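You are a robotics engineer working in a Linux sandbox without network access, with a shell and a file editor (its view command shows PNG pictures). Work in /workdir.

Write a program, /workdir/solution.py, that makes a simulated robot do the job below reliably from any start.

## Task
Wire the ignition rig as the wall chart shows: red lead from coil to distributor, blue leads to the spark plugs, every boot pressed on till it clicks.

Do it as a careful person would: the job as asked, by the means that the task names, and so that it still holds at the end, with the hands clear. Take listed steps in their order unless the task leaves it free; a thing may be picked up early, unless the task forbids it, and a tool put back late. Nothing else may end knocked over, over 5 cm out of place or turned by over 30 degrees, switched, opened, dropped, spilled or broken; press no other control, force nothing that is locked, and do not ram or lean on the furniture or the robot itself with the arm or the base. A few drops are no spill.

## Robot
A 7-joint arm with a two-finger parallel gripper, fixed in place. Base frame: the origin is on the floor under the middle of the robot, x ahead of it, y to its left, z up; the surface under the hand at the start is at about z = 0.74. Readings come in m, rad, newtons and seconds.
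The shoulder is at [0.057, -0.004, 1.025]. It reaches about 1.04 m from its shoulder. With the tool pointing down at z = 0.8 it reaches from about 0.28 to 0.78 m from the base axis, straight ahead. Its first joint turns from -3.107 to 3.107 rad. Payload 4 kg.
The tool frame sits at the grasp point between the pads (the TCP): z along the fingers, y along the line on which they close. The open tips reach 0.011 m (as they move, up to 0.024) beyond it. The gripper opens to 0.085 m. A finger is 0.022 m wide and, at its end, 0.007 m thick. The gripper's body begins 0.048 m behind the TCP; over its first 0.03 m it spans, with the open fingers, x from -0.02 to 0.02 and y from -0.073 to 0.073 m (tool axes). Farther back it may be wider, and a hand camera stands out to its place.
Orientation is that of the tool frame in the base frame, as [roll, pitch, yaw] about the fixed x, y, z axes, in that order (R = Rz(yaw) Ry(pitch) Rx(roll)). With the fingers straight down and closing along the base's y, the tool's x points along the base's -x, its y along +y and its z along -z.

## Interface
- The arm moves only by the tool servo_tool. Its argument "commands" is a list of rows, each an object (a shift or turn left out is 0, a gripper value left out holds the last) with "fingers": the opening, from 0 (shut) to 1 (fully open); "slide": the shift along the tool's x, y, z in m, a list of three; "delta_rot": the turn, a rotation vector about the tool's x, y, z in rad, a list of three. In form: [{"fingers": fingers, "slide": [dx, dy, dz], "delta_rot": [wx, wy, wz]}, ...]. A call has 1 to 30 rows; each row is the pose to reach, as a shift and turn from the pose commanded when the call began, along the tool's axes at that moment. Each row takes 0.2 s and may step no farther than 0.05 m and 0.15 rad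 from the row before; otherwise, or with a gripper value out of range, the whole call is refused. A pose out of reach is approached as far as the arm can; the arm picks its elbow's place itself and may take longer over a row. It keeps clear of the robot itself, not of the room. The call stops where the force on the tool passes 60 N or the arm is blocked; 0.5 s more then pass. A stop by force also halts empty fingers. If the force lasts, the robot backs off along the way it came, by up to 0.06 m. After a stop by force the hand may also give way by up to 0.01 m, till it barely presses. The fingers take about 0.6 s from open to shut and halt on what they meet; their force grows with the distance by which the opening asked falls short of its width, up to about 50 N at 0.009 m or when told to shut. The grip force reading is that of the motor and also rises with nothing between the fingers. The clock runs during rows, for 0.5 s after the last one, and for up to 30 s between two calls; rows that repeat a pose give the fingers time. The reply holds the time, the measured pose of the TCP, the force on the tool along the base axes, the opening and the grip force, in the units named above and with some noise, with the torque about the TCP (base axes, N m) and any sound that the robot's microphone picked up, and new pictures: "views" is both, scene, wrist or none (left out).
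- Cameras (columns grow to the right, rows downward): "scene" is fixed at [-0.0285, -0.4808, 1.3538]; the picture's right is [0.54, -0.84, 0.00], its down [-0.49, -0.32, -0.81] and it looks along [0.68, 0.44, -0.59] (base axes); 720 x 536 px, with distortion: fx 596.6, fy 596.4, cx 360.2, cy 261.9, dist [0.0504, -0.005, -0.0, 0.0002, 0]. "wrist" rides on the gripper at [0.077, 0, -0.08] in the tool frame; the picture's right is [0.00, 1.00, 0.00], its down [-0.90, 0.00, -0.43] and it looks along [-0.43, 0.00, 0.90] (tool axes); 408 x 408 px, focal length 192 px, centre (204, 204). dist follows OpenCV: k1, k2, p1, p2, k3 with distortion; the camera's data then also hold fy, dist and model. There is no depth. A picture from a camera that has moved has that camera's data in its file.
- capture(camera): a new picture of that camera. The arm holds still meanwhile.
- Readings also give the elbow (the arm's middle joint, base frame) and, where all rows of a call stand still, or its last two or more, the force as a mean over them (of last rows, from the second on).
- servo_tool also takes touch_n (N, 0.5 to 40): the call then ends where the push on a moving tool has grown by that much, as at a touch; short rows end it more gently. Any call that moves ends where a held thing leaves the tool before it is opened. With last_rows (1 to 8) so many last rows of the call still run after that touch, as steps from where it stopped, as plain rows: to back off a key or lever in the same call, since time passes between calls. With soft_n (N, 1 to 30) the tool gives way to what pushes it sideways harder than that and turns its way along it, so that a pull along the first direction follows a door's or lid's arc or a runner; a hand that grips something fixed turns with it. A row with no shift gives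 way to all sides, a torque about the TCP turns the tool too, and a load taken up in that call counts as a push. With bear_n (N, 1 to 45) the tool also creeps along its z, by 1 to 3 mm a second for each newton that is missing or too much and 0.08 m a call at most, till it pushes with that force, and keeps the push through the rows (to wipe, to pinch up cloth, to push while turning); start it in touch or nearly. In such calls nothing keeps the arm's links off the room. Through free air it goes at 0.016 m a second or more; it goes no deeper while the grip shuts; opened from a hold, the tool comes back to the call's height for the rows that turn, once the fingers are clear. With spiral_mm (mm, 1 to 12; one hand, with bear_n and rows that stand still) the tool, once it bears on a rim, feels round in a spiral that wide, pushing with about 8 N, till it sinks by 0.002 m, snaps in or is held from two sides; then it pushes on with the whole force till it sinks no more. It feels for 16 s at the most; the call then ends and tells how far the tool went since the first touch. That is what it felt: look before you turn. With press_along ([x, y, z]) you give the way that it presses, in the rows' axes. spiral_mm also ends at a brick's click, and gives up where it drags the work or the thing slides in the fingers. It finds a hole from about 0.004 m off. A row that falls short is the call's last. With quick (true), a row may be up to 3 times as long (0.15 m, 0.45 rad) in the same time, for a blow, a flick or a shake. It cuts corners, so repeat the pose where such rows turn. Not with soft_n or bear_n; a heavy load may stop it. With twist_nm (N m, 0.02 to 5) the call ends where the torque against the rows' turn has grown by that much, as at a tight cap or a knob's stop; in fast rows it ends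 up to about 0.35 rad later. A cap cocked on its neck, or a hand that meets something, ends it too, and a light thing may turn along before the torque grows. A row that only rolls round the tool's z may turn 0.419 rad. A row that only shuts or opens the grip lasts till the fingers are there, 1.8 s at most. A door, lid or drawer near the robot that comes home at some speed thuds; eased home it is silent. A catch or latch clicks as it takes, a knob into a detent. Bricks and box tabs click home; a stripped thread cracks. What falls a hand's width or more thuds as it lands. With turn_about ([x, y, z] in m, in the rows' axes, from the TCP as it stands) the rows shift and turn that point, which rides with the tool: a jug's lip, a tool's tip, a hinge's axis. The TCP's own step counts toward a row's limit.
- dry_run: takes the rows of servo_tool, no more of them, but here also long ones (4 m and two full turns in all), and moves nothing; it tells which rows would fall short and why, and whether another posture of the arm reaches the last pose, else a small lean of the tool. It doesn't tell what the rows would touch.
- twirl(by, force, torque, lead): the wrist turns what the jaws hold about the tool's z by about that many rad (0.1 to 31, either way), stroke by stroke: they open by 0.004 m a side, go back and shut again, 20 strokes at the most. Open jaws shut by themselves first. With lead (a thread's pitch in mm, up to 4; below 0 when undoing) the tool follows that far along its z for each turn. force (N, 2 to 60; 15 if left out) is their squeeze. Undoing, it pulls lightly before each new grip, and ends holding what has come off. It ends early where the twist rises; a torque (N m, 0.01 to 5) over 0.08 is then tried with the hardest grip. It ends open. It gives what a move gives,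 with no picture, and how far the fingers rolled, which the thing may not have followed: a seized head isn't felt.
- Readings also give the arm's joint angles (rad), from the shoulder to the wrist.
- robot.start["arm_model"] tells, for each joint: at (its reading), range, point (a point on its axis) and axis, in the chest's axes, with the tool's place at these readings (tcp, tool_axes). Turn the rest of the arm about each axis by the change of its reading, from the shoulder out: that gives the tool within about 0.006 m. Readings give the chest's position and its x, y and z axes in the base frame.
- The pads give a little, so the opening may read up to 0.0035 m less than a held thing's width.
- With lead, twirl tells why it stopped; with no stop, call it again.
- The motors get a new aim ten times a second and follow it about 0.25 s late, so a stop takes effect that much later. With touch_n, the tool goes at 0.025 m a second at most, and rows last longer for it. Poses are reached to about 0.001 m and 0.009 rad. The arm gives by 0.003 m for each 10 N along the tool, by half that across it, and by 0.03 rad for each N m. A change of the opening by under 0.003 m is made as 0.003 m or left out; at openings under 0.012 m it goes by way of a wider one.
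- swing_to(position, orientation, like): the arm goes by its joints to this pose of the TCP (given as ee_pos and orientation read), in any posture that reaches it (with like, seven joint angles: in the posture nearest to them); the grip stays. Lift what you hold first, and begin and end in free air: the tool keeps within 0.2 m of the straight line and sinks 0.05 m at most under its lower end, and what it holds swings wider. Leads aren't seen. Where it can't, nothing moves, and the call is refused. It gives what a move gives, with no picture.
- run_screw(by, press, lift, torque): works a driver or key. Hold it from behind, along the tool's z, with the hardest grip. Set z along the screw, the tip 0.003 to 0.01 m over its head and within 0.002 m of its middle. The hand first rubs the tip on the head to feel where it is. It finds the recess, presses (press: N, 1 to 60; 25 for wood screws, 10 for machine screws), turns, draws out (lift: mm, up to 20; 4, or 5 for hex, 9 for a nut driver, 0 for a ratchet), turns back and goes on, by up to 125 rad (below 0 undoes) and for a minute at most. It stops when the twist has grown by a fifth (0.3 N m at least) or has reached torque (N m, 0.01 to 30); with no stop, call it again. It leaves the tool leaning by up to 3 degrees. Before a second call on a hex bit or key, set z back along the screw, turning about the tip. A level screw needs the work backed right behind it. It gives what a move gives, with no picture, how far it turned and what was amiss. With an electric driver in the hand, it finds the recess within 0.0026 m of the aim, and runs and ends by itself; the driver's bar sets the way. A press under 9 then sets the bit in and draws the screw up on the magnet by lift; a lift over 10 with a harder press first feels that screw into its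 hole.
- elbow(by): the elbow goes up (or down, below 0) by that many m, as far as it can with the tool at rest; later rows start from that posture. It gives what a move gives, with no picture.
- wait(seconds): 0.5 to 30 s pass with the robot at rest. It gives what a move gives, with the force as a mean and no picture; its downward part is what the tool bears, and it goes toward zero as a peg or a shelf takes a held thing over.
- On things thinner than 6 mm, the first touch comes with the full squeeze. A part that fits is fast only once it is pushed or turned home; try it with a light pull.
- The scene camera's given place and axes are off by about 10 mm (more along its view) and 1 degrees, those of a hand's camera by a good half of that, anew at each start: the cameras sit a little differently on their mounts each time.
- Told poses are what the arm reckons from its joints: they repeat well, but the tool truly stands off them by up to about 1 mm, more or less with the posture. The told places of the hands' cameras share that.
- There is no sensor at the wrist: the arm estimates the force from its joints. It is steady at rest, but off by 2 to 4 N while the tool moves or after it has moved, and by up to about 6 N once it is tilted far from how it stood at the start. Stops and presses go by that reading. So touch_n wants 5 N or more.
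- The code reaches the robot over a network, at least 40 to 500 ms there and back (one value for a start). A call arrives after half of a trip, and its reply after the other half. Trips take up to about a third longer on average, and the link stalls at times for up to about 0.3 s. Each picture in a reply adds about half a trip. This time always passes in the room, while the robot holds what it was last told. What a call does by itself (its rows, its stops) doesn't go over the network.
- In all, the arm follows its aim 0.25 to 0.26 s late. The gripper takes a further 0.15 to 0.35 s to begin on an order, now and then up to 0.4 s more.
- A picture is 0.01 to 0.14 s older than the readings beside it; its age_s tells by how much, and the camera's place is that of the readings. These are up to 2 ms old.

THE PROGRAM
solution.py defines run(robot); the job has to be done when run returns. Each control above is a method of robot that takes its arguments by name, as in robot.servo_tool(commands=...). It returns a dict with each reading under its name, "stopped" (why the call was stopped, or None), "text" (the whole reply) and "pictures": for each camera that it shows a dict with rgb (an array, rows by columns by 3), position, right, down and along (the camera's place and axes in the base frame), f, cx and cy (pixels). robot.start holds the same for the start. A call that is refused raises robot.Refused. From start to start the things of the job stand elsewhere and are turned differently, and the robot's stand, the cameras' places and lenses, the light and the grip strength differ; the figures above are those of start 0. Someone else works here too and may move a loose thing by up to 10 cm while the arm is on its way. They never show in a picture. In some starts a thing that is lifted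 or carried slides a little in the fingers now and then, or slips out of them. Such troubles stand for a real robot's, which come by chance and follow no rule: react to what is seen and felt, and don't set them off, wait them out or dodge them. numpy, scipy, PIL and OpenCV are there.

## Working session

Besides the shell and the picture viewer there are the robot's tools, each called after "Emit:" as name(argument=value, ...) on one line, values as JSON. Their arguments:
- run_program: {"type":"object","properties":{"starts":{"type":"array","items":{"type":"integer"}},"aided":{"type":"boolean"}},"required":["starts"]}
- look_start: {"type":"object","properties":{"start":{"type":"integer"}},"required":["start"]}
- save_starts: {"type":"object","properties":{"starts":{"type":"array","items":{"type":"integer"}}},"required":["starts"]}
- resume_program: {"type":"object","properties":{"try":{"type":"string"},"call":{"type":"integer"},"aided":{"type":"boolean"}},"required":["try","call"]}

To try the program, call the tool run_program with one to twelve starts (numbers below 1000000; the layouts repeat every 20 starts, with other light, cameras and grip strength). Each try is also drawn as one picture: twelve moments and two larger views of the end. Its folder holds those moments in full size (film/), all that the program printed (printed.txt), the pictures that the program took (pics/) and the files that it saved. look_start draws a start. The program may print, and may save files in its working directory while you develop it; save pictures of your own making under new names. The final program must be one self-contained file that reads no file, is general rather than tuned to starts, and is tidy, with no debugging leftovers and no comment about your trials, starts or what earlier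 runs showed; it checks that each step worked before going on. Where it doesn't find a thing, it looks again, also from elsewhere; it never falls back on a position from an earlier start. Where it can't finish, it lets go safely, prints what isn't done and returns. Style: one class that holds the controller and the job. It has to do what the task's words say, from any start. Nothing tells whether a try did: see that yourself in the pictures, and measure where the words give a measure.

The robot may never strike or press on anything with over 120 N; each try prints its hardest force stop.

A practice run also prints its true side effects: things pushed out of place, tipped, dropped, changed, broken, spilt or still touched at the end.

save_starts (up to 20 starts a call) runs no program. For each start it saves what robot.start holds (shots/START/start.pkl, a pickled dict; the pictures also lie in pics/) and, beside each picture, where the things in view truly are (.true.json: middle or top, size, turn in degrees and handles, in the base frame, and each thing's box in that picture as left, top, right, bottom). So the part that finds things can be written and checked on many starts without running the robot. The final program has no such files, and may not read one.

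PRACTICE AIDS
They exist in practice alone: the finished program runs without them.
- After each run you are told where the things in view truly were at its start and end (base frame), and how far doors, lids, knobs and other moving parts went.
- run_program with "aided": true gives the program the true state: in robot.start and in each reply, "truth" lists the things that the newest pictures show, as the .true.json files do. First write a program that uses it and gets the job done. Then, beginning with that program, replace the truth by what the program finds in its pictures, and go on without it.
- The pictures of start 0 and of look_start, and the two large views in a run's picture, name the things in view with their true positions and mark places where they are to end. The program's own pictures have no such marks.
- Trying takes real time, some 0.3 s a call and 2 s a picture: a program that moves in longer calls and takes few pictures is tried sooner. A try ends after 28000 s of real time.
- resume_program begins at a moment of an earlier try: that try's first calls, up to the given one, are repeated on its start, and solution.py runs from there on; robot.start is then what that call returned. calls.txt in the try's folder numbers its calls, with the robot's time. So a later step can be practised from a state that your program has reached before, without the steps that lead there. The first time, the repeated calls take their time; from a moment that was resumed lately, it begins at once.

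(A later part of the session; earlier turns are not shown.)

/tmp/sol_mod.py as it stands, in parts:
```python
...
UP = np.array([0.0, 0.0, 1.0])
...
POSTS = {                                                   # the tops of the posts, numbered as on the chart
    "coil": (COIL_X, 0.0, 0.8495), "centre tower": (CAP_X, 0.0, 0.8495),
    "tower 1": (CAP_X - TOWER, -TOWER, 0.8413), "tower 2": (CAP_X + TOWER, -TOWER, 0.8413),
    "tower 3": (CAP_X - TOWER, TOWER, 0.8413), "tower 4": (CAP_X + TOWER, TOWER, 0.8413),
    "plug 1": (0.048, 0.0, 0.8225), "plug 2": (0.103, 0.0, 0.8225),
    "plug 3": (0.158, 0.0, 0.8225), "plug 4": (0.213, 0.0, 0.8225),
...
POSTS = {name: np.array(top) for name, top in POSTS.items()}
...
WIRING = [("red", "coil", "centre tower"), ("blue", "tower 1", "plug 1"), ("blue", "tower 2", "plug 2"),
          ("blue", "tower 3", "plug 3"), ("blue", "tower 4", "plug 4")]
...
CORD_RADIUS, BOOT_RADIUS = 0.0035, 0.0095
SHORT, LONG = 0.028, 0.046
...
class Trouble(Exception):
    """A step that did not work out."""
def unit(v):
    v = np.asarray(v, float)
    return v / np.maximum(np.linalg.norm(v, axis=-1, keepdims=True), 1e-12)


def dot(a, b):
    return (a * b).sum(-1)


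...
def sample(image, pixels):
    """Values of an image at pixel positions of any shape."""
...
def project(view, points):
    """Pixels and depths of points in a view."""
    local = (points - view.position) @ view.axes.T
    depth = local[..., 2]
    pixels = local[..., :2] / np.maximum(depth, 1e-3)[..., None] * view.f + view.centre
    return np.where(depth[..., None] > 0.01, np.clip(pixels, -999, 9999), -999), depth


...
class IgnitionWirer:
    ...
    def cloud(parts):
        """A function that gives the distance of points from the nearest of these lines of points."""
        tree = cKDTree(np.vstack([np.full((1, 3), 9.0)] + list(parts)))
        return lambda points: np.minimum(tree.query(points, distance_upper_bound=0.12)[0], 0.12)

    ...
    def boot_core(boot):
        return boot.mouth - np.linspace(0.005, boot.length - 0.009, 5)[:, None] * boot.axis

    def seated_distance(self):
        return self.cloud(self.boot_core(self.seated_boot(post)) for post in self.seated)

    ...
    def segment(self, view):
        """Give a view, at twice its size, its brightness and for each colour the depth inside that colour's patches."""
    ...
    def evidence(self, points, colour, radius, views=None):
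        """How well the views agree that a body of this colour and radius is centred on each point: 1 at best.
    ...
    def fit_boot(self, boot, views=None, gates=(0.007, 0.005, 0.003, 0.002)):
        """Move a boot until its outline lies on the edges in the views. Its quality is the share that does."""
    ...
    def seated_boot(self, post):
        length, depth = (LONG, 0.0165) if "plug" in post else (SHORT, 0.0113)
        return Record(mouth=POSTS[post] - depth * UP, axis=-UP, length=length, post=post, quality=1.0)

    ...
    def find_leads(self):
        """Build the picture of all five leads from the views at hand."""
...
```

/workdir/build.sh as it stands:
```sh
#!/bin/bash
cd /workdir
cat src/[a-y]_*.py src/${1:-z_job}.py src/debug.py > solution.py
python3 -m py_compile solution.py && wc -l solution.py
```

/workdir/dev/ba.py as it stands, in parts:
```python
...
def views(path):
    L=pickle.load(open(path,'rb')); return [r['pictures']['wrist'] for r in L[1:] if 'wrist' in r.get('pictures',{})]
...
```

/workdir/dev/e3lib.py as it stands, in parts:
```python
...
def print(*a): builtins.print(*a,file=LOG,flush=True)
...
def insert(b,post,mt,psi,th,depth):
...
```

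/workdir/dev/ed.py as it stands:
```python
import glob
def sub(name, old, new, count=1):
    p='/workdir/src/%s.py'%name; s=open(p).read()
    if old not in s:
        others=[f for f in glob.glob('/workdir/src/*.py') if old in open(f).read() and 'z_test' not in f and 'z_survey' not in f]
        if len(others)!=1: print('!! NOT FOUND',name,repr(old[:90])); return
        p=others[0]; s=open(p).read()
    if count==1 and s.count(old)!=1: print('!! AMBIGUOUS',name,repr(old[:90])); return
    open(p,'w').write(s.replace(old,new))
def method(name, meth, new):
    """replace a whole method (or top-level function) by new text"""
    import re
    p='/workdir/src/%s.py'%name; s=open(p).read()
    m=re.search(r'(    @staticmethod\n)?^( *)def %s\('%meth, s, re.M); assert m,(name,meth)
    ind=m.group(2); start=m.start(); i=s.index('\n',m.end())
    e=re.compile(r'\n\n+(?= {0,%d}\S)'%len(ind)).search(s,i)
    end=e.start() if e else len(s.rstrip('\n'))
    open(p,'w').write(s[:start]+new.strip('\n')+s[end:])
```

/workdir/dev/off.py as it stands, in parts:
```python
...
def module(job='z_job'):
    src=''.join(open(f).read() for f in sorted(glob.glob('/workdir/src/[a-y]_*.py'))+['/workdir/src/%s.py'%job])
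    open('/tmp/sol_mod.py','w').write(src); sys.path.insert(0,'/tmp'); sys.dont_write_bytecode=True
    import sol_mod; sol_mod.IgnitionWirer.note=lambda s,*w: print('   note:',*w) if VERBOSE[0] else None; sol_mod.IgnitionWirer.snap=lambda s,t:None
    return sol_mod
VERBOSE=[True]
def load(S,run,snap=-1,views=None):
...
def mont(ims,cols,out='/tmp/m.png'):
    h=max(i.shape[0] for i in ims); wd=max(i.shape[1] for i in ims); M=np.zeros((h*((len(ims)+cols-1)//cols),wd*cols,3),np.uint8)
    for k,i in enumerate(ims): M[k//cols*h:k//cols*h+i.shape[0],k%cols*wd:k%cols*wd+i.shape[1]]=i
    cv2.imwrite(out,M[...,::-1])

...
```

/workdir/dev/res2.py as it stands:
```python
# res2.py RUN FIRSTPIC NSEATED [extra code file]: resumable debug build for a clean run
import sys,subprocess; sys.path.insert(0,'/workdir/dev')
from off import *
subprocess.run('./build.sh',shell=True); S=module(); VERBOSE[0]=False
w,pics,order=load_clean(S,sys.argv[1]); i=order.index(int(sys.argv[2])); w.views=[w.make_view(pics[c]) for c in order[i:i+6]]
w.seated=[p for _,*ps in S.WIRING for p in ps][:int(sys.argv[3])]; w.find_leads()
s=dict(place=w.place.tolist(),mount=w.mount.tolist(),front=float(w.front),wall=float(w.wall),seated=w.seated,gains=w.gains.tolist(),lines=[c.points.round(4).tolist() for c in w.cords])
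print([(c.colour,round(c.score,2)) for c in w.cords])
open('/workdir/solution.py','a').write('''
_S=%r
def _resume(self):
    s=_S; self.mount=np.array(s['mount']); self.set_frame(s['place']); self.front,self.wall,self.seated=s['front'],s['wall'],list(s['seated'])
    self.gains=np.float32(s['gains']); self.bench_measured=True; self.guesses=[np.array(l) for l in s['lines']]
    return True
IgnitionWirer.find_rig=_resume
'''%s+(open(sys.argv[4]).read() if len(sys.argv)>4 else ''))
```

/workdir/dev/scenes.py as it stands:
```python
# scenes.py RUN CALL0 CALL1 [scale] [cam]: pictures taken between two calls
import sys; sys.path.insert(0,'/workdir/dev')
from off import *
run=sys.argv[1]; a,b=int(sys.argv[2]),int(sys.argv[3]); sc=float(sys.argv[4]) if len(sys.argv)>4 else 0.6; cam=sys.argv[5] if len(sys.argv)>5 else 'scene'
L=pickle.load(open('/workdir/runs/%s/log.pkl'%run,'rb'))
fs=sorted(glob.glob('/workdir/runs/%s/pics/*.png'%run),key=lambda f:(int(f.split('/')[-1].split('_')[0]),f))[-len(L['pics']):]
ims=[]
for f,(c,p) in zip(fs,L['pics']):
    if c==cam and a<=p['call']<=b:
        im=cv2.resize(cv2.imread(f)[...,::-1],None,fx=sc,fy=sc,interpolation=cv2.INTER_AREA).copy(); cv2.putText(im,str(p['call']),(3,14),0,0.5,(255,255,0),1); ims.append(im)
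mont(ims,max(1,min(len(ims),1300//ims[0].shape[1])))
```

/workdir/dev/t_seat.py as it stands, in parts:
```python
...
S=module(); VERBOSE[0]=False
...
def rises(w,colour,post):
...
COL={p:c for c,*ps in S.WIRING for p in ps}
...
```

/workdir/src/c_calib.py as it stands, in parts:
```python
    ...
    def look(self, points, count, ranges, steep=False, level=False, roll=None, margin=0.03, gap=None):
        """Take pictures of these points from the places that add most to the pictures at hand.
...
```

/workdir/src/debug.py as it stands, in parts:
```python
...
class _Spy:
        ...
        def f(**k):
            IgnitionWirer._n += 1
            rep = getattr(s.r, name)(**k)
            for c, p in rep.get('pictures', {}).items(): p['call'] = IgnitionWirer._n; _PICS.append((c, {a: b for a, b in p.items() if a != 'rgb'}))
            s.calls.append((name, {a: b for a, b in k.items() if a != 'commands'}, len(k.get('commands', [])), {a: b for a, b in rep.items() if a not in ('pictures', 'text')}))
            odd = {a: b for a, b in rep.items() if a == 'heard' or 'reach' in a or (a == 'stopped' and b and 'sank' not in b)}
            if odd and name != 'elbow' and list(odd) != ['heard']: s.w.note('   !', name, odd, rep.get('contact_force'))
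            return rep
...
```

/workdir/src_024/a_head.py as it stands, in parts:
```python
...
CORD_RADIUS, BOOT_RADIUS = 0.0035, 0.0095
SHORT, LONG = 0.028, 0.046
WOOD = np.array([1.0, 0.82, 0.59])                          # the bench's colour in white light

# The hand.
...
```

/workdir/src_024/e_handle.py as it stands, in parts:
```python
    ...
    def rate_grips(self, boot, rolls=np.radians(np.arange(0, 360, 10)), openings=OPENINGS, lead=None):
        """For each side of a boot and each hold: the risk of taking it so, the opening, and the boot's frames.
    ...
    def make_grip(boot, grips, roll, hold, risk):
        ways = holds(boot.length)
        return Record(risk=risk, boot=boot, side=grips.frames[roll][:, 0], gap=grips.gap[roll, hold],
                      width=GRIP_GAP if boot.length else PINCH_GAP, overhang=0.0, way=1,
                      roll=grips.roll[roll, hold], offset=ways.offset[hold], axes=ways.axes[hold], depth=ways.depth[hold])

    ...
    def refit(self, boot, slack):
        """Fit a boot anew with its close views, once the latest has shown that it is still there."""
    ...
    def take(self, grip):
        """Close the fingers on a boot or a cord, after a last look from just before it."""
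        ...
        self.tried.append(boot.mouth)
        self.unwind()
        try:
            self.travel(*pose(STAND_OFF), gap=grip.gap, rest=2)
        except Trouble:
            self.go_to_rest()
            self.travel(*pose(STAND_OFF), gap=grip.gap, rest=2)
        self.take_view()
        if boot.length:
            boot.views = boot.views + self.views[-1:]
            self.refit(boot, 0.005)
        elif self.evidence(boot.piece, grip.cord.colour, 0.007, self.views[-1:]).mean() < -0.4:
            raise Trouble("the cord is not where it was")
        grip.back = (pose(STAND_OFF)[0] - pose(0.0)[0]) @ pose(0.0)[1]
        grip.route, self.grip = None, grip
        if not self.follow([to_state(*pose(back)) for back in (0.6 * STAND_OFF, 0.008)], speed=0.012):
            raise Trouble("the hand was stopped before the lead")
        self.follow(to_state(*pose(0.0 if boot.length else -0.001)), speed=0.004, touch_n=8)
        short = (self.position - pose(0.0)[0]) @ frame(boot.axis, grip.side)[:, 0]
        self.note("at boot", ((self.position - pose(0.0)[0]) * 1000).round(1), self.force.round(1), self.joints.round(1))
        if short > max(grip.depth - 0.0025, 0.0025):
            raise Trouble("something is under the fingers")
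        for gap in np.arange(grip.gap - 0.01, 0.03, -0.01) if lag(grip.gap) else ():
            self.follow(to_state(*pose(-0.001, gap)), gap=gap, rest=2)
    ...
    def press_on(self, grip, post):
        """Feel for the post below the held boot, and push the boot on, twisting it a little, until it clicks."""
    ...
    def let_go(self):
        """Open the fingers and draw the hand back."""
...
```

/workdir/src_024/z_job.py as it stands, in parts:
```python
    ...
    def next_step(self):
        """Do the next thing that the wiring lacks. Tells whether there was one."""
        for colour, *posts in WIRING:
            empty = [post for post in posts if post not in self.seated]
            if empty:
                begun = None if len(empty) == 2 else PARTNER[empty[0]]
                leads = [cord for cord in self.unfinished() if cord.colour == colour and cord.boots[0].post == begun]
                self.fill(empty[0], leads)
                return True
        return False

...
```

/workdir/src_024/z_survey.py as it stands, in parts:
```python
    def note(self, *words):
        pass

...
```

```bash
cd /workdir; cat runs/027_start110/log.txt | cut -c1-160 | tail -8; cat > dev/t_seat3.py <<'E'
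import sys; sys.path.insert(0,'/workdir/dev')
from t_seat import *
run=sys.argv[1]; L=pickle.load(open('/workdir/runs/%s/log.pkl'%run,'rb')); ims=[]
for k,sn in enumerate(L['snaps']):
    if sn['tag']!='b': continue
    w,_,_=load(S,run,k)
    for post in S.POSTS:
        seat=w.seated_boot(post); f=w.fit_boot(seat,gates=(0.005,0.003,0.002))
        print(k,'%-12s fit %4.1f/%.2f'%(post,1000*(f.mouth-seat.mouth)[2],f.quality),' '.join('%.1f(%.1f,%d)'%tuple(r) for r in rises(w,COL[post],post)*[1000,1000,1]))
    ims+=[v.picture['rgb'] for v in w.views]
mont(ims,4)
E
python dev/t_seat3.py 027_start110
```

```text
[28 t=1475 cpu=8]    route 1.25 0.0 1.0 [ 1.   1.   0.5  1.5  0.6  1.2 -2.6] [ 1.2  0.8  0.5  2.3  1.2  0.6 -2.6] top 0.86
[31 t=1481 cpu=8]    route 1.07 0.0 1.0 [ 1.   0.7  0.2  2.3  1.3  0.8 -2.7] [ 0.8  0.7  0.1  1.8  0.9  1.2 -1.7] top 0.9
[33 t=1484 cpu=8]    route 1.93 0.0 1.0 [ 0.8  0.7  0.1  1.8  0.9  1.2 -1.7] [-0.5  0.8  0.   1.2 -0.5  1.6 -0.4] top 1.04
[35 t=1489 cpu=9]    route 1.22 0.0 1.0 [-0.5  0.8  0.1  1.2 -0.5  1.6 -0.4] [-1.   0.7 -0.   1.3 -0.5  1.7  0.2] top 0.98
[37 t=1491 cpu=9]    route 1.18 0.0 1.0 [-1.   0.8 -0.   1.3 -0.5  1.7  0.2] [-0.9  0.7 -0.1  1.4 -0.4  1.4  0.6] top 0.98
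[39 t=1494 cpu=9]    route 1.49 0.0 1.0 [-0.9  0.7 -0.1  1.4 -0.4  1.4  0.7] [-1.5  0.5 -0.   2.1 -0.6  1.   1.3] top 0.98
[41 t=1498 cpu=11]    route 2.94 0.08 0.6 [-1.5  0.5 -0.   2.1 -0.6  1.   1.3] [ 0.6  0.9 -0.   1.5  0.6  1.4 -1.5] top 1.16
[44 t=1506 cpu=11]    route 1.05 0.0 1.0 [ 0.6  0.9  0.   1.5  0.6  1.4 -1.5] [ 0.9  0.6  0.3  2.1  1.   0.7 -2.5] top 0.88
2 coil         fit -3.3/0.21 -1.0(1.7,17) -0.5(1.1,37)
2 centre tower fit  0.2/0.19 -1.0(1.1,32) -0.7(1.2,29)
2 tower 1      fit  3.3/0.12 2.5(1.1,38) 3.0(1.2,36)
2 tower 2      fit -0.1/0.41 0.5(1.6,27) 0.0(1.3,25) -1.5(1.1,37) -0.5(1.3,30)
2 tower 3      fit -0.7/0.39 0.3(1.5,27) -0.5(1.3,30)
2 tower 4      fit -0.6/0.20 -1.2(1.4,31) -1.5(1.2,31) 0.8(1.3,30)
2 plug 1       fit -0.5/0.62 0.3(1.4,35) -0.7(1.4,29)
2 plug 2       fit -0.9/0.57 0.3(1.4,36) 0.0(1.2,30) -1.0(1.5,25)
2 plug 3       fit -1.2/0.54 0.0(1.7,21)
2 plug 4       fit -5.6/-0.29 
3 coil         fit -2.9/0.19 -0.5(1.3,44) -1.2(1.7,18) -1.7(2.5,16)
3 centre tower fit -0.8/0.02 -1.0(1.0,25) -0.7(1.4,33) -1.2(1.3,26) -1.2(2.0,22)
3 tower 1      fit  3.9/0.20 3.0(1.0,32) 3.3(1.4,40)
3 tower 2      fit -0.4/0.37 -1.2(1.0,31) -1.0(1.4,34) 0.3(1.4,27) -0.2(2.0,24)
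3 tower 3      fit -1.0/0.41 -1.2(1.4,35) -0.5(1.3,28)
3 tower 4      fit -1.0/0.14 0.8(1.2,24) -1.2(1.2,32) -1.2(1.9,26)
3 plug 1       fit -0.5/0.55 -0.7(1.3,23) -0.2(1.8,26) -0.5(1.3,35) 10.0(1.7,32)
3 plug 2       fit -0.8/0.57 0.0(1.3,33) -0.5(1.6,36)
3 plug 3       fit -0.4/0.53 -2.0(1.6,40)
3 plug 4       fit -10.1/0.21 -0.7(1.6,41)
4 coil         fit -3.6/0.05 -0.7(2.1,20) -0.5(1.3,40)
4 centre tower fit -1.1/-0.07 -0.5(1.0,24) -0.5(1.3,46)
4 tower 1      fit  4.7/0.19 7.3(2.2,13) 4.0(0.9,31) 1.0(1.5,56)
4 tower 2      fit -0.2/0.36 1.0(1.7,29) -0.7(2.0,15) -0.2(1.1,25) -1.2(1.4,51)
4 tower 3      fit -1.0/0.47 0.0(1.7,29) -0.5(1.0,26) -0.2(1.4,44)
4 tower 4      fit  0.1/0.28 -1.0(1.6,33) -1.0(2.0,15) 1.0(1.2,22) 2.0(1.4,42)
4 plug 1       fit -0.1/0.27 -0.2(1.6,39) -0.5(1.5,18)
4 plug 2       fit -0.5/0.27 0.0(1.5,41) -0.7(1.8,15)
4 plug 3       fit -0.5/0.42 -0.7(1.6,40) 0.0(2.0,13)
4 plug 4       fit -0.9/0.36 -2.0(1.1,45) 0.5(2.3,11)
```

View /tmp/m.png

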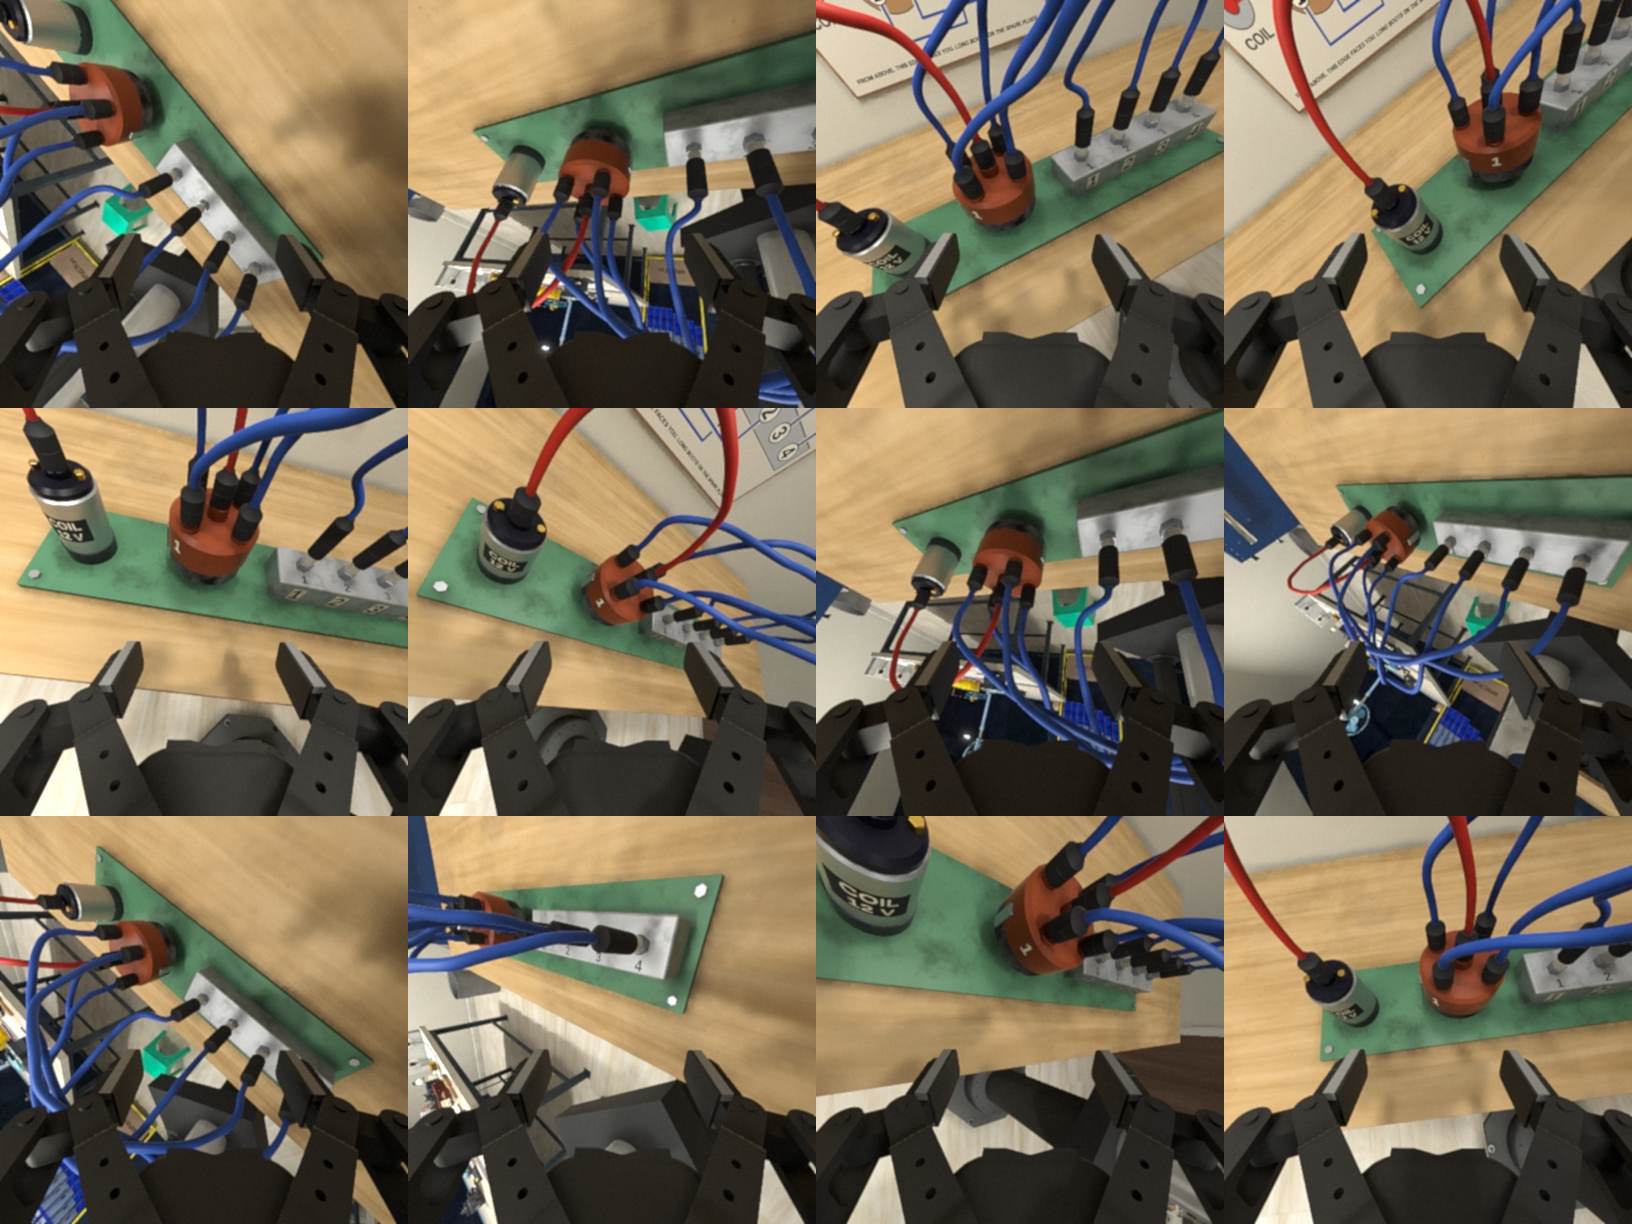

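```bash
cd /workdir && grep -n 'popped\|still_seated\|seated_distance' src/*.py | cut -c1-170; sed -n '/def survey/,/self.popped = False/p' src/z_job.py; sed -n '/def connect/,/self.let_go()/p' src/e_handle.py; sed -n '/def work/,$p' src/z_job.py
```

```text
src/a_head.py:248:        self.clicked = self.popped = False                  # whether a boot has been heard to go on, or to come off
src/b_motion.py:26:        self.popped |= "pop" in str(reply.get("heard"))
src/b_motion.py:150:    def seated_distance(self):
src/b_motion.py:158:        return (self.seated_distance(), self.cloud(self.boot_core(other) for other in loose),
src/d_leads.py:186:        history, best, seated = [], None, self.seated_distance()
src/d_leads.py:224:    def still_seated(self, colour, post):
src/d_leads.py:230:        raised = self.popped and fitted.quality > 0.3 and fitted.mouth[2] - seat.mouth[2] > 0.003
src/d_leads.py:231:        return cord.mean() > (-0.9 if self.popped else -1.5) and not raised
src/z_job.py:19:                           if post in self.seated and self.still_seated(colour, post)]
src/z_job.py:27:        self.popped = False
    def survey(self):
        """Look the bench over until all five leads are seen well, and check the boots that have been pressed on."""
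        bench = grid(np.arange(-0.45, 0.5, 0.1), np.arange(-0.06, 0.33, 0.09), [0.75])
        for attempt in range(4):
            if attempt % 2 == 0:
                points = [resample(cord.points, 0.07) for cord in self.cords] + [POSTS[post][None] for post in self.seated]
                points += [resample(line, 0.03 * len(self.guesses)) for line in self.guesses]
                points += [bench] * (len(self.cords) + bool(self.guesses) < len(WIRING))
                self.views = []
                self.look(np.vstack(points), 6, ranges=(0.26, 0.45), margin=0.05, gap=FULL_GAP)
            else:
                self.look(np.vstack(weak), 2, ranges=(0.18, 0.35), margin=0.04)
            if not self.bench_measured:
                self.measure_bench()
            self.seated = [post for colour, *posts in WIRING for post in posts
                           if post in self.seated and self.still_seated(colour, post)]
            self.find_leads()
            weak = [cord.points[::6] for cord in self.unfinished() if cord.score < (0.4 if cord.boots[0].post else 0.55)]
            weak += [boot.mouth[None] for cord in self.unfinished() for boot in cord.boots if boot.quality < 0.25]
            weak += [bench] * (len(self.cords) < len(WIRING))
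            self.snap("survey")
            if not weak:
                break
        self.popped = False
    def connect(self, grip, post):
        """Take a boot and press it onto its post."""
        cord = grip.cord
        self.snap("take " + post)
        self.take(grip)
        twist = to_state(*self.boot_pose(grip))[5]
        self.carry(grip, [np.r_[POSTS[post] + 0.022 * UP, 0, 0, twist + spin] for spin in grip.spins[:8:2]])
        swing = 0.15 if any(end.post for end in cord.boots) else 0.6 if cord.colour == "blue" else 2.4
        self.forget(cord, [self.own_arch(cord, grip.boot, post, angle) for angle in np.linspace(-swing, swing, 9)])
        if not self.press_on(grip, post):
            raise Trouble("the boot did not click")
        self.seated.append(post)
        self.detours = 0
        self.let_go()
    def work(self):
        if not self.find_rig():
            print("Not done: the rig was not found, so no lead is wired.")
            return
        setbacks, most, reason = 0, 0, "the steps ran out"
        for _ in range(50):
            try:
                self.survey()
                if not self.next_step():
                    break
            except Trouble as trouble:
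                self.note("TROUBLE", trouble)
                self.snap("trouble")
                setbacks, reason = setbacks + 1, trouble
                self.recover()
            if len(self.seated) > most:
                setbacks, most = 0, len(self.seated)
            if setbacks > 7:
                break
        with suppress(Trouble):
            self.go_to_rest()
        empty = [post for post in POSTS if post not in self.seated]
        print(f"Not done ({reason}): no boot is on {', '.join(empty)}." if empty else "Done: all ten boots have clicked on.")


def run(robot):
    IgnitionWirer(robot).work()
```

```bash
cd /workdir && python - <<'E'
import sys; sys.path.insert(0,'dev')
from ed import sub, method
sub('a_head','''SHORT, LONG = 0.028, 0.046
''','''SHORT, LONG = 0.028, 0.046
DETENT = 0.004                                              # so much higher a boot stands until it has clicked
''')
sub('a_head','''        self.grip = None
''','''        self.raised = []                                    # those of them on which it has come loose again
        self.unmeasured = False                             # whether the seated boots' heights have to be measured
        self.grip = None
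''')
sub('b_motion','''    def seated_distance(self):
        return self.cloud(self.boot_core(self.seated_boot(post)) for post in self.seated)''','''    def seated_distance(self, skipped=None):
        return self.cloud(self.boot_core(self.seated_boot(post)) for post in self.seated if post != skipped)''')
sub('b_motion','''        return (self.seated_distance(), self.cloud(self.boot_core(other) for other in loose),''','''        return (self.seated_distance(getattr(boot, "post", None)), self.cloud(self.boot_core(other) for other in loose),''')
method('d_leads','still_seated','''
    def seated_tail(self, post):
        seat = self.seated_boot(post)
        return seat.mouth + seat.length * UP

    def still_seated(self, colour, post):
        """Whether the views show a cord rising from where this post's boot should be."""
        cord = self.evidence(self.seated_tail(post) + np.outer((0.004, 0.008, 0.012), UP), colour, CORD_RADIUS)
        return cord.mean() > (-0.9 if self.popped else -1.5)

    def lifts(self, colour, post):
        """How much too high the cord leaves a seated boot, in each close view from the side that shows it."""
        tail, heights, found = self.seated_tail(post), np.arange(-0.012, 0.018, 0.00025), []
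        windows = np.arange(20, len(heights) - 20)[:, None] + np.arange(-20, 20)
        for view in self.views:
            ray = view.position - tail
            flat = np.hypot(*ray[:2])
            pixels = project(view, tail + CORD_RADIUS * unit(ray * [1, 1, 0]) + heights[:, None] * UP)[0]
            self.segment(view)
            if flat < 0.9 * ray[2] or dot(ray, ray) > 0.002 * flat * view.f or sample(view.edges, 2 * pixels)[:, 2].min() < 500:
                continue
            rgb = (sample(np.float32(view.picture["rgb"]), pixels) * self.gains)[windows]
            tint = rgb @ ([-1, 0, 1] if colour == "blue" else [1, -1, 0])
            below, above = tint[:, :14].mean(1), tint[:, 26:].mean(1)
            likely = (rgb[:, :14].max(-1).mean(1) < 0.55) & (above > 0.15) & (below < 0.4 * above)
            jump = likely * (tint[:, 20:28].mean(1) - tint[:, 13:21].mean(1))
            if jump.max() > 0.05:
                found.append(heights[20 + jump.argmax()])
        return found
''')
sub('e_handle','''        if boot.length:
            boot.views = boot.views + self.views[-1:]
            self.refit(boot, 0.005)
        elif self.evidence(boot.piece, grip.cord.colour, 0.007, self.views[-1:]).mean() < -0.4:
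            raise Trouble("the cord is not where it was")''','''        if boot.length and not boot.post:
            boot.views = boot.views + self.views[-1:]
            self.refit(boot, 0.005)
        if not boot.length and self.evidence(boot.piece, grip.cord.colour, 0.007, self.views[-1:]).mean() < -0.4:
            raise Trouble("the cord is not where it was")''')
sub('e_handle','''        self.seated.append(post)
        self.detours = 0
        self.let_go()
''','''        self.seated.append(post)
        self.detours, self.unmeasured = 0, len(self.seated) == len(POSTS)
        self.let_go()

    def press_home(self, post):
        """Take a boot that has come loose on its post where it stands, and press it on again."""
        boot = self.seated_boot(post)
        boot.mouth = boot.mouth + DETENT * UP
        grips = self.rate_grips(boot)
        self.note("press home", post, grips.risk.min())
        if not np.isfinite(grips.risk.min()):
            raise Trouble("a boot cannot be taken")
        grip = self.make_grip(boot, grips, *np.unravel_index(grips.risk.argmin(), grips.risk.shape), grips.risk.min())
        self.take(grip)
        self.seated.remove(post)
        self.raised.remove(post)
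        if not self.press_on(grip, post):
            raise Trouble("the boot did not click")
        self.seated.append(post)
        self.let_go()
''')
sub('z_job','''            if not weak:
                break
        self.popped = False
''','''            if not weak:
                break
        self.unmeasured |= self.popped
        self.popped = False
        if self.unmeasured and self.seated:
            self.measure_seats()

    def measure_seats(self):
        """Look at the seated boots from the side, to find those that do not stand right down on their posts."""
        unclear = self.seated
        for count in (4, 2, 2, 2):
            self.look(np.array([self.seated_tail(post) for post in unclear]), count, (0.14, 0.24), level=True, margin=0.04)
            lifts = {post: self.lifts(colour, post) for colour, *posts in WIRING for post in posts if post in self.seated}
            limit = DETENT / 2 + np.median(sum(lifts.values(), [0.0])).clip(-0.001, 0.001)
            unclear = [post for post, seen in lifts.items() if len(seen) < (4 if max(seen, default=0) > limit else 2)]
            if not unclear:
                break
        self.raised = [post for post, seen in lifts.items() if len(seen) > 1 and np.median(seen) > limit]
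        self.unmeasured = False
        self.note("lifts", round(1000 * limit, 1), {post: np.round(1000 * np.array(seen), 1).tolist() for post, seen in lifts.items()}, self.raised)
        self.snap("b")
''')
sub('z_job','''                           if post in self.seated and self.still_seated(colour, post)]
''','''                           if post in self.seated and self.still_seated(colour, post)]
            self.raised = [post for post in self.raised if post in self.seated]
''')
sub('z_job','''            empty = [post for post in posts if post not in self.seated]
            if empty:''','''            raised = [post for post in posts if post in self.raised]
            if raised:
                self.press_home(raised[0])
                return True
            empty = [post for post in posts if post not in self.seated]
            if empty:''')
sub('z_job','''        empty = [post for post in POSTS if post not in self.seated]
        print(f"Not done ({reason}): no boot is on {', '.join(empty)}." if empty else "Done: all ten boots have clicked on.")''','''        left = ", ".join(post for post in POSTS if post not in self.seated or post in self.raised)
        print(f"Not done ({reason}): no boot is home on {left}." if left else "Done: all ten boots have clicked on.")''')
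E
grep -n 'seat.mouth + seat.length \* UP\|seat = self.seated_boot(post)' src/*.py; sed -n '/def own_arch/,/return arch/p' src/e_handle.py
```

```text
src/d_leads.py:225:        seat = self.seated_boot(post)
src/d_leads.py:226:        return seat.mouth + seat.length * UP
src/e_handle.py:50:        seat = self.seated_boot(post)
src/e_handle.py:51:        start = seat.mouth + seat.length * UP
    def own_arch(self, cord, boot, post, swing=0.0):
        """The shape that a lead's cord will have with this boot on the post, swung about the post by this angle."""
        seat = self.seated_boot(post)
        start = seat.mouth + seat.length * UP
        end = start + turn(swing * UP) @ (self.far_end(cord, boot, post) - start)
        return arch(start, UP, end, UP, CORD_LENGTH[cord.colour])
```

```bash
cd /workdir && python - <<'E'
import sys; sys.path.insert(0,'dev')
from ed import sub, method
sub('e_handle','''        seat = self.seated_boot(post)
        start = seat.mouth + seat.length * UP
''','''        start = self.seated_tail(post)
''')
sub('a_head','''        self.unmeasured = False                             # whether the seated boots' heights have to be measured
''','''        self.check_due = False                              # after the last click, or the sound of a boot coming off
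''')
sub('a_head','''        self.clicked = self.popped = False                  # whether a boot has been heard to go on, or to come off
''','''        self.clicked = False                                # whether a boot has been heard to go on
''')
sub('b_motion','self.popped |= "pop"','self.check_due |= "pop"')
sub('d_leads','(-0.9 if self.popped else -1.5)','(-0.9 if self.check_due else -1.5)')
sub('e_handle','''        self.detours, self.unmeasured = 0, len(self.seated) == len(POSTS)
''','''        self.detours = 0
        self.check_due |= len(self.seated) == len(POSTS)
''')
sub('z_job','''            self.seated = [post for colour, *posts in WIRING for post in posts
                           if post in self.seated and self.still_seated(colour, post)]
            self.raised = [post for post in self.raised if post in self.seated]
            self.find_leads()
''','''            self.review()
''')
sub('z_job','''        self.unmeasured |= self.popped
        self.popped = False
        if self.unmeasured and self.seated:
            self.measure_seats()
''','''        if self.check_due and self.seated:
            self.measure_seats()
            self.review()
        self.check_due = False

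    def review(self):
        """Strike off the posts that have lost their boot, and find all leads anew."""
        self.seated = [post for colour, *posts in WIRING for post in posts
                       if post in self.seated and self.still_seated(colour, post)]
        self.raised = [post for post in self.raised if post in self.seated]
        self.find_leads()
''')
sub('z_job','''        self.unmeasured = False
''','')
E
grep -n 'popped\|unmeasured' src/*.py
cat > /tmp/x.py <<'E'
_r0=IgnitionWirer.find_rig
def _r1(self): self.check_due=True; return _r0(self)
IgnitionWirer.find_rig=_r1
_SCENE=True
E
python dev/res2.py 025_start110 623 10 /tmp/x.py
cat > dev/t_lifts.py <<'E'
import sys; sys.path.insert(0,'/workdir/dev')
from off import *
S=module(); VERBOSE[0]=False
for run in sys.argv[1:]:
    L=pickle.load(open('/workdir/runs/%s/log.pkl'%run,'rb'))
    for k,sn in enumerate(L['snaps']):
        if sn['tag']!='b': continue
        w,_,_=load(S,run,k); o=[]
        for c,*ps in S.WIRING:
            for p in ps:
                if p in w.seated:
                    l=w.lifts(c,p); e=w.evidence(w.seated_tail(p)+np.outer((0.004,0.008,0.012),S.UP),c,S.CORD_RADIUS).mean()
                    o.append('%4.1f/%d/%.1f'%(1000*np.median(l) if l else np.nan,len(l),e))
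        print(run,len(w.views),' '.join(o))
E
python dev/t_lifts.py 027_start110
```

```text
1710 solution.py
[('red', 0.46), ('blue', 0.24), ('blue', 0.51), ('blue', 0.61), ('blue', 0.65)]
027_start110 4 -0.7/2/0.5 -0.9/2/0.5  2.8/2/0.3 -0.2/2/0.4 -0.2/4/0.5  0.0/3/0.5 -0.1/2/0.4  0.0/1/0.4 -1.2/3/0.5  nan/0/0.4
027_start110 4 -0.9/2/0.6 -1.1/4/0.7  3.1/2/0.3 -0.4/4/0.4 -0.6/4/0.5 -0.2/2/0.6 -0.9/2/0.3 -2.0/1/0.5 -1.2/3/0.1 -0.7/1/0.5
027_start110 4 -0.5/1/0.3 -0.5/2/0.4  4.0/1/0.6 -0.4/2/0.3  0.4/2/0.5 -0.4/2/0.5 -0.2/3/0.4 -0.7/1/0.2  1.0/3/-0.2 -2.0/1/0.5
```

Emit:
resume_program(try="025_start110", call=582, aided=false)

```text
start 110: the program ran to its end; ended at 1617 s after 93 calls; force stops 0; side effects: none; picture: runs/028_start110/film.png
truly, at the start (base frame, m): red ignition lead middle [0.717, -0.234, 0.745]; red lead short boot middle [0.832, -0.131, 0.749], turned -49.0 degrees; red lead short boot middle [0.6, -0.334, 0.749], turned -49.0 degrees; blue ignition lead middle [0.643, -0.07, 0.747]; blue lead short boot middle [0.823, 0.061, 0.749], turned -49.0 degrees; blue lead long boot middle [0.441, -0.185, 0.757], turned -62.0 degrees; blue ignition lead middle [0.52, -0.162, 0.749]; blue lead short boot middle [0.588, 0.045, 0.757], turned -6.0 degrees; blue lead long boot middle [0.379, -0.34, 0.749], turned -48.0 degrees; blue ignition lead middle [0.648, -0.174, 0.745]; blue lead short boot middle [0.808, -0.017, 0.749], turned -46.0 degrees; blue lead long boot middle [0.478, -0.333, 0.749], turned -46.0 degrees; blue ignition lead middle [0.537, -0.305, 0.745]; blue lead short boot middle [0.703, -0.155, 0.749], turned -48.0 degrees; blue lead long boot middle [0.362, -0.459, 0.749], turned -48.0 degrees
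truly, at the end (base frame, m): red ignition lead middle [0.582, 0.012, 0.927]; red lead short boot middle [0.53, -0.035, 0.852], turned 30.0 degrees; red lead short boot middle [0.626, 0.06, 0.852], turned 129.0 degrees; blue ignition lead middle [0.456, -0.112, 0.933]; blue lead short boot middle [0.563, -0.035, 0.844], turned -4.0 degrees; blue lead long boot middle [0.371, -0.195, 0.829], turned 47.0 degrees; blue ignition lead middle [0.425, -0.139, 0.935]; blue lead short boot middle [0.53, -0.068, 0.845], turned 174.0 degrees; blue lead long boot middle [0.332, -0.234, 0.83], turned -93.0 degrees; blue ignition lead middle [0.446, -0.046, 0.931]; blue lead short boot middle [0.53, -0.003, 0.845], turned -35.0 degrees; blue lead long boot middle [0.449, -0.117, 0.83], turned -160.0 degrees; blue ignition lead middle [0.421, -0.082, 0.94]; blue lead short boot middle [0.498, -0.035, 0.845], turned -32.0 degrees; blue lead long boot middle [0.41, -0.155, 0.829], turned 152.0 degrees
Done: all ten boots have clicked on.
```

```bash
cd /workdir && grep -v '   route' runs/028_start110/log.txt | cut -c1-420; python dev/t_lifts.py 028_start110; python dev/scenes.py 028_start110 0 100 0.7
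```

```text
[18 t=1452 cpu=5] leads [('red', 0.47, ['coil', 'centre tower']), ('blue', 0.06, ['tower 1', 'plug 1']), ('blue', 0.4, ['tower 2', 'plug 2']), ('blue', 0.6, ['tower 3', 'plug 3']), ('blue', 0.59, ['tower 4', 'plug 4'])] 10
[41 t=1510 cpu=10] lifts 1.8 {'coil': [-1.2, -1.0], 'centre tower': [-1.2, -1.0, -0.7], 'tower 1': [2.0, 2.8, 4.3, 3.3], 'plug 1': [0.0, -0.2, -0.7, 1.0, -0.5], 'tower 2': [0.5, 0.3, -1.7, -0.7, 0.0, -0.5], 'plug 2': [0.0, -0.2, -1.0, 0.0, -1.5, -0.7], 'tower 3': [0.0, -0.7, -0.5, 0.0], 'plug 3': [0.3, -0.7, 0.3], 'tower 4': [-1.5, -1.7, 11.5, 0.8, 0.8], 'plug 4': [-0.2, -2.0]} ['tower 1']
[41 t=1510 cpu=13] leads [('red', 0.48, ['coil', 'centre tower']), ('blue', 0.18, ['tower 1', 'plug 1']), ('blue', 0.44, ['tower 2', 'plug 2']), ('blue', 0.65, ['tower 3', 'plug 3']), ('blue', 0.63, ['tower 4', 'plug 4'])] 10
[41 t=1510 cpu=13] press home tower 1 0.3823516837469617
[46 t=1524 cpu=14] at boot [-0.   0.1 -0.5] [-1.  2.  1.] [ 0.9  1.   0.3  2.2  1.6  1.  -0. ]
[47 t=1525 cpu=14] closed 0.0187 43.0 [-0.1  0.8  1.5]
[48 t=1525 cpu=14] scene after take
[51 t=1536 cpu=14] felt tower 1 [ 0.2 -0.5  2.7] [-0.0003, 0.0001, -0.0023] [ 1.7  0.2 -0.1]  it sank and bears again, or is h
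[54 t=1541 cpu=14] pressed tower 1 True [ 0.  -0.5 -1. ] [-0.2  0.  16. ] 0.0183
[56 t=1541 cpu=14] scene after press_on
[59 t=1544 cpu=14] scene after let_go
[72 t=1566 cpu=18] leads [('red', 0.48, ['coil', 'centre tower']), ('blue', 0.35, ['tower 1', 'plug 1']), ('blue', 0.48, ['tower 2', 'plug 2']), ('blue', 0.59, ['tower 3', 'plug 3']), ('blue', 0.61, ['tower 4', 'plug 4'])] 10
[92 t=1609 cpu=21] lifts 1.5 {'coil': [-0.5, -0.7], 'centre tower': [-0.7, -1.5, -1.2], 'tower 1': [-0.5, -1.5], 'plug 1': [-0.5, -0.2, 0.3, -1.0, -0.5], 'tower 2': [-1.0, 0.5, 0.5], 'plug 2': [-0.7, 0.0, 0.0], 'tower 3': [-0.7, -0.5], 'plug 3': [-0.2, -1.0, -1.5], 'tower 4': [1.0, -1.7, -1.7], 'plug 4': [0.0, -1.2]} []
[92 t=1609 cpu=24] leads [('red', 0.49, ['coil', 'centre tower']), ('blue', 0.35, ['tower 1', 'plug 1']), ('blue', 0.48, ['tower 2', 'plug 2']), ('blue', 0.63, ['tower 3', 'plug 3']), ('blue', 0.63, ['tower 4', 'plug 4'])] 10
028_start110 14 -1.1/2/0.2 -1.0/3/0.5  3.0/4/0.2 -0.2/5/0.6 -0.2/6/0.5 -0.5/6/0.5 -0.2/4/0.5  0.3/3/0.6  0.8/5/0.3 -1.1/2/0.4
028_start110 14 -0.6/2/0.6 -1.2/3/0.6 -1.0/2/0.1 -0.5/5/0.5  0.5/3/0.4  0.0/3/0.5 -0.6/2/0.4 -1.0/3/0.4 -1.7/3/0.3 -0.6/2/0.5
```

View /tmp/m.png

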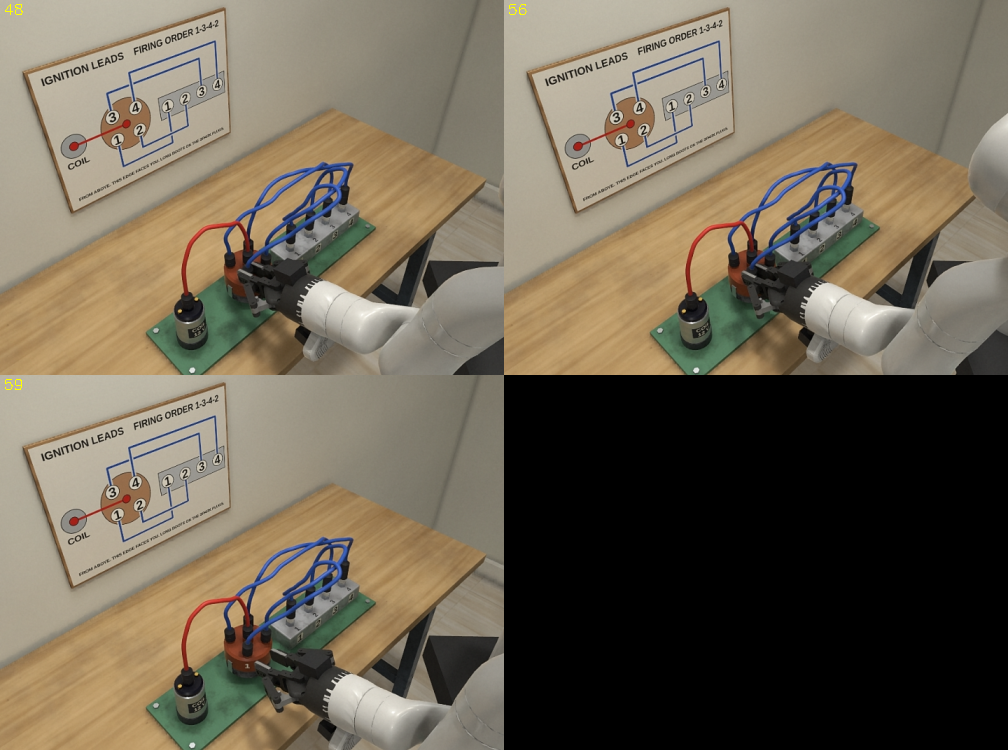

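```bash
cd /workdir && python - <<'E'
import pickle
L=pickle.load(open('runs/028_start110/log.pkl','rb'))
for i,c in enumerate(L['calls'],1):
    if 45<=i<=58 and c[0]!='capture': print(i,c[0],c[2],c[3].get('heard'),c[3].get('contact_force'),c[3]['ee_pos'],c[3]['finger_gap'])
import glob,collections
for f in sorted(glob.glob('runs/0[12]*/log.pkl')):
    L=pickle.load(open(f,'rb'))
    p=[(i,c[3]['heard']) for i,c in enumerate(L['calls'],1) if c[3].get('heard') and 'snap' not in str(c[3]['heard'])]
    if p: print(f,p[:4])
E
```

```text
45 servo_tool 5 None [0.1, 0.5, 0.7] [0.5141, 0.0135, 0.8552] 0.0363
46 servo_tool 4 None [2.1, -0.7, 1.0] [0.5197, 0.0074, 0.8539] 0.0363
47 servo_tool 1 None [-0.4, -0.9, 1.9] [0.519, 0.0078, 0.8542] 0.0187
49 servo_tool 3 pop [0.5, 0.9, 1.3] [0.5193, 0.0083, 0.8644] 0.0187
51 servo_tool 4 None [0.7, -0.6, 2.8] [0.5187, 0.0081, 0.8526] 0.0183
52 servo_tool 1 None [2.2, -2.6, 0.6] [0.5191, 0.0076, 0.853] 0.0183
53 servo_tool 7 None [0.7, 0.4, 12.6] [0.5191, 0.0077, 0.8518] 0.0183
54 servo_tool 7 snap [0.2, 0.2, 16.1] [0.5192, 0.0078, 0.8494] 0.0183
55 servo_tool 1 None [2.5, -0.9, 3.1] [0.5193, 0.0077, 0.8495] 0.0183
57 servo_tool 1 None [2.1, -0.5, 2.2] [0.5193, 0.0078, 0.8495] 0.0296
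58 servo_tool 6 None [1.5, 0.2, 1.3] [0.4851, 0.0424, 0.8579] 0.0296
runs/014_start18/log.pkl [(148, 'thud'), (177, 'thud'), (231, 'pop')]
runs/016_start30/log.pkl [(53, 'thud')]
runs/016_start31/log.pkl [(240, 'pop'), (330, 'thud, thud')]
runs/017_start36/log.pkl [(277, 'thud')]
runs/028_start110/log.pkl [(49, 'pop')]
```

```bash
cd /workdir && cat > /tmp/x.py <<'E'
_r0=IgnitionWirer.find_rig
def _r1(self):
    _r0(self); self.raised=['coil','centre tower','tower 1','plug 2','tower 4']; return True
IgnitionWirer.find_rig=_r1
_m0=IgnitionWirer.measure_seats
IgnitionWirer.measure_seats=lambda self: None if self.raised else _m0(self)
_SCENE=True
E
python dev/res2.py 025_start110 623 10 /tmp/x.py
```

```text
1710 solution.py
[('red', 0.46), ('blue', 0.24), ('blue', 0.51), ('blue', 0.61), ('blue', 0.65)]
```

Emit:
resume_program(try="025_start110", call=582, aided=false)

```text
start 110: the program ran to its end; ended at 1911 s after 241 calls; force stops 0; side effects: none; picture: runs/029_start110/film.png
truly, at the start (base frame, m): red ignition lead middle [0.717, -0.234, 0.745]; red lead short boot middle [0.832, -0.131, 0.749], turned -49.0 degrees; red lead short boot middle [0.6, -0.334, 0.749], turned -49.0 degrees; blue ignition lead middle [0.643, -0.07, 0.747]; blue lead short boot middle [0.823, 0.061, 0.749], turned -49.0 degrees; blue lead long boot middle [0.441, -0.185, 0.757], turned -62.0 degrees; blue ignition lead middle [0.52, -0.162, 0.749]; blue lead short boot middle [0.588, 0.045, 0.757], turned -6.0 degrees; blue lead long boot middle [0.379, -0.34, 0.749], turned -48.0 degrees; blue ignition lead middle [0.648, -0.174, 0.745]; blue lead short boot middle [0.808, -0.017, 0.749], turned -46.0 degrees; blue lead long boot middle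 [0.478, -0.333, 0.749], turned -46.0 degrees; blue ignition lead middle [0.537, -0.305, 0.745]; blue lead short boot middle [0.703, -0.155, 0.749], turned -48.0 degrees; blue lead long boot middle [0.362, -0.459, 0.749], turned -48.0 degrees
truly, at the end (base frame, m): red ignition lead middle [0.583, 0.012, 0.927]; red lead short boot middle [0.53, -0.035, 0.852], turned 27.0 degrees; red lead short boot middle [0.626, 0.06, 0.852], turned 131.0 degrees; blue ignition lead middle [0.456, -0.112, 0.933]; blue lead short boot middle [0.563, -0.035, 0.844], turned -4.0 degrees; blue lead long boot middle [0.371, -0.195, 0.829], turned 47.0 degrees; blue ignition lead middle [0.427, -0.134, 0.935]; blue lead short boot middle [0.53, -0.067, 0.844], turned -162.0 degrees; blue lead long boot middle [0.332, -0.233, 0.83], turned -92.0 degrees; blue ignition lead middle [0.447, -0.045, 0.931]; blue lead short boot middle [0.53, -0.003, 0.845], turned -35.0 degrees; blue lead long boot middle [0.449, -0.117, 0.83], turned -160.0 degrees; blue ignition lead middle [0.419, -0.084, 0.941]; blue lead short boot middle [0.498, -0.035, 0.845], turned -32.0 degrees; blue lead long boot middle [0.41, -0.155, 0.83], turned 151.0 degrees
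Done: all ten boots have clicked on.
```

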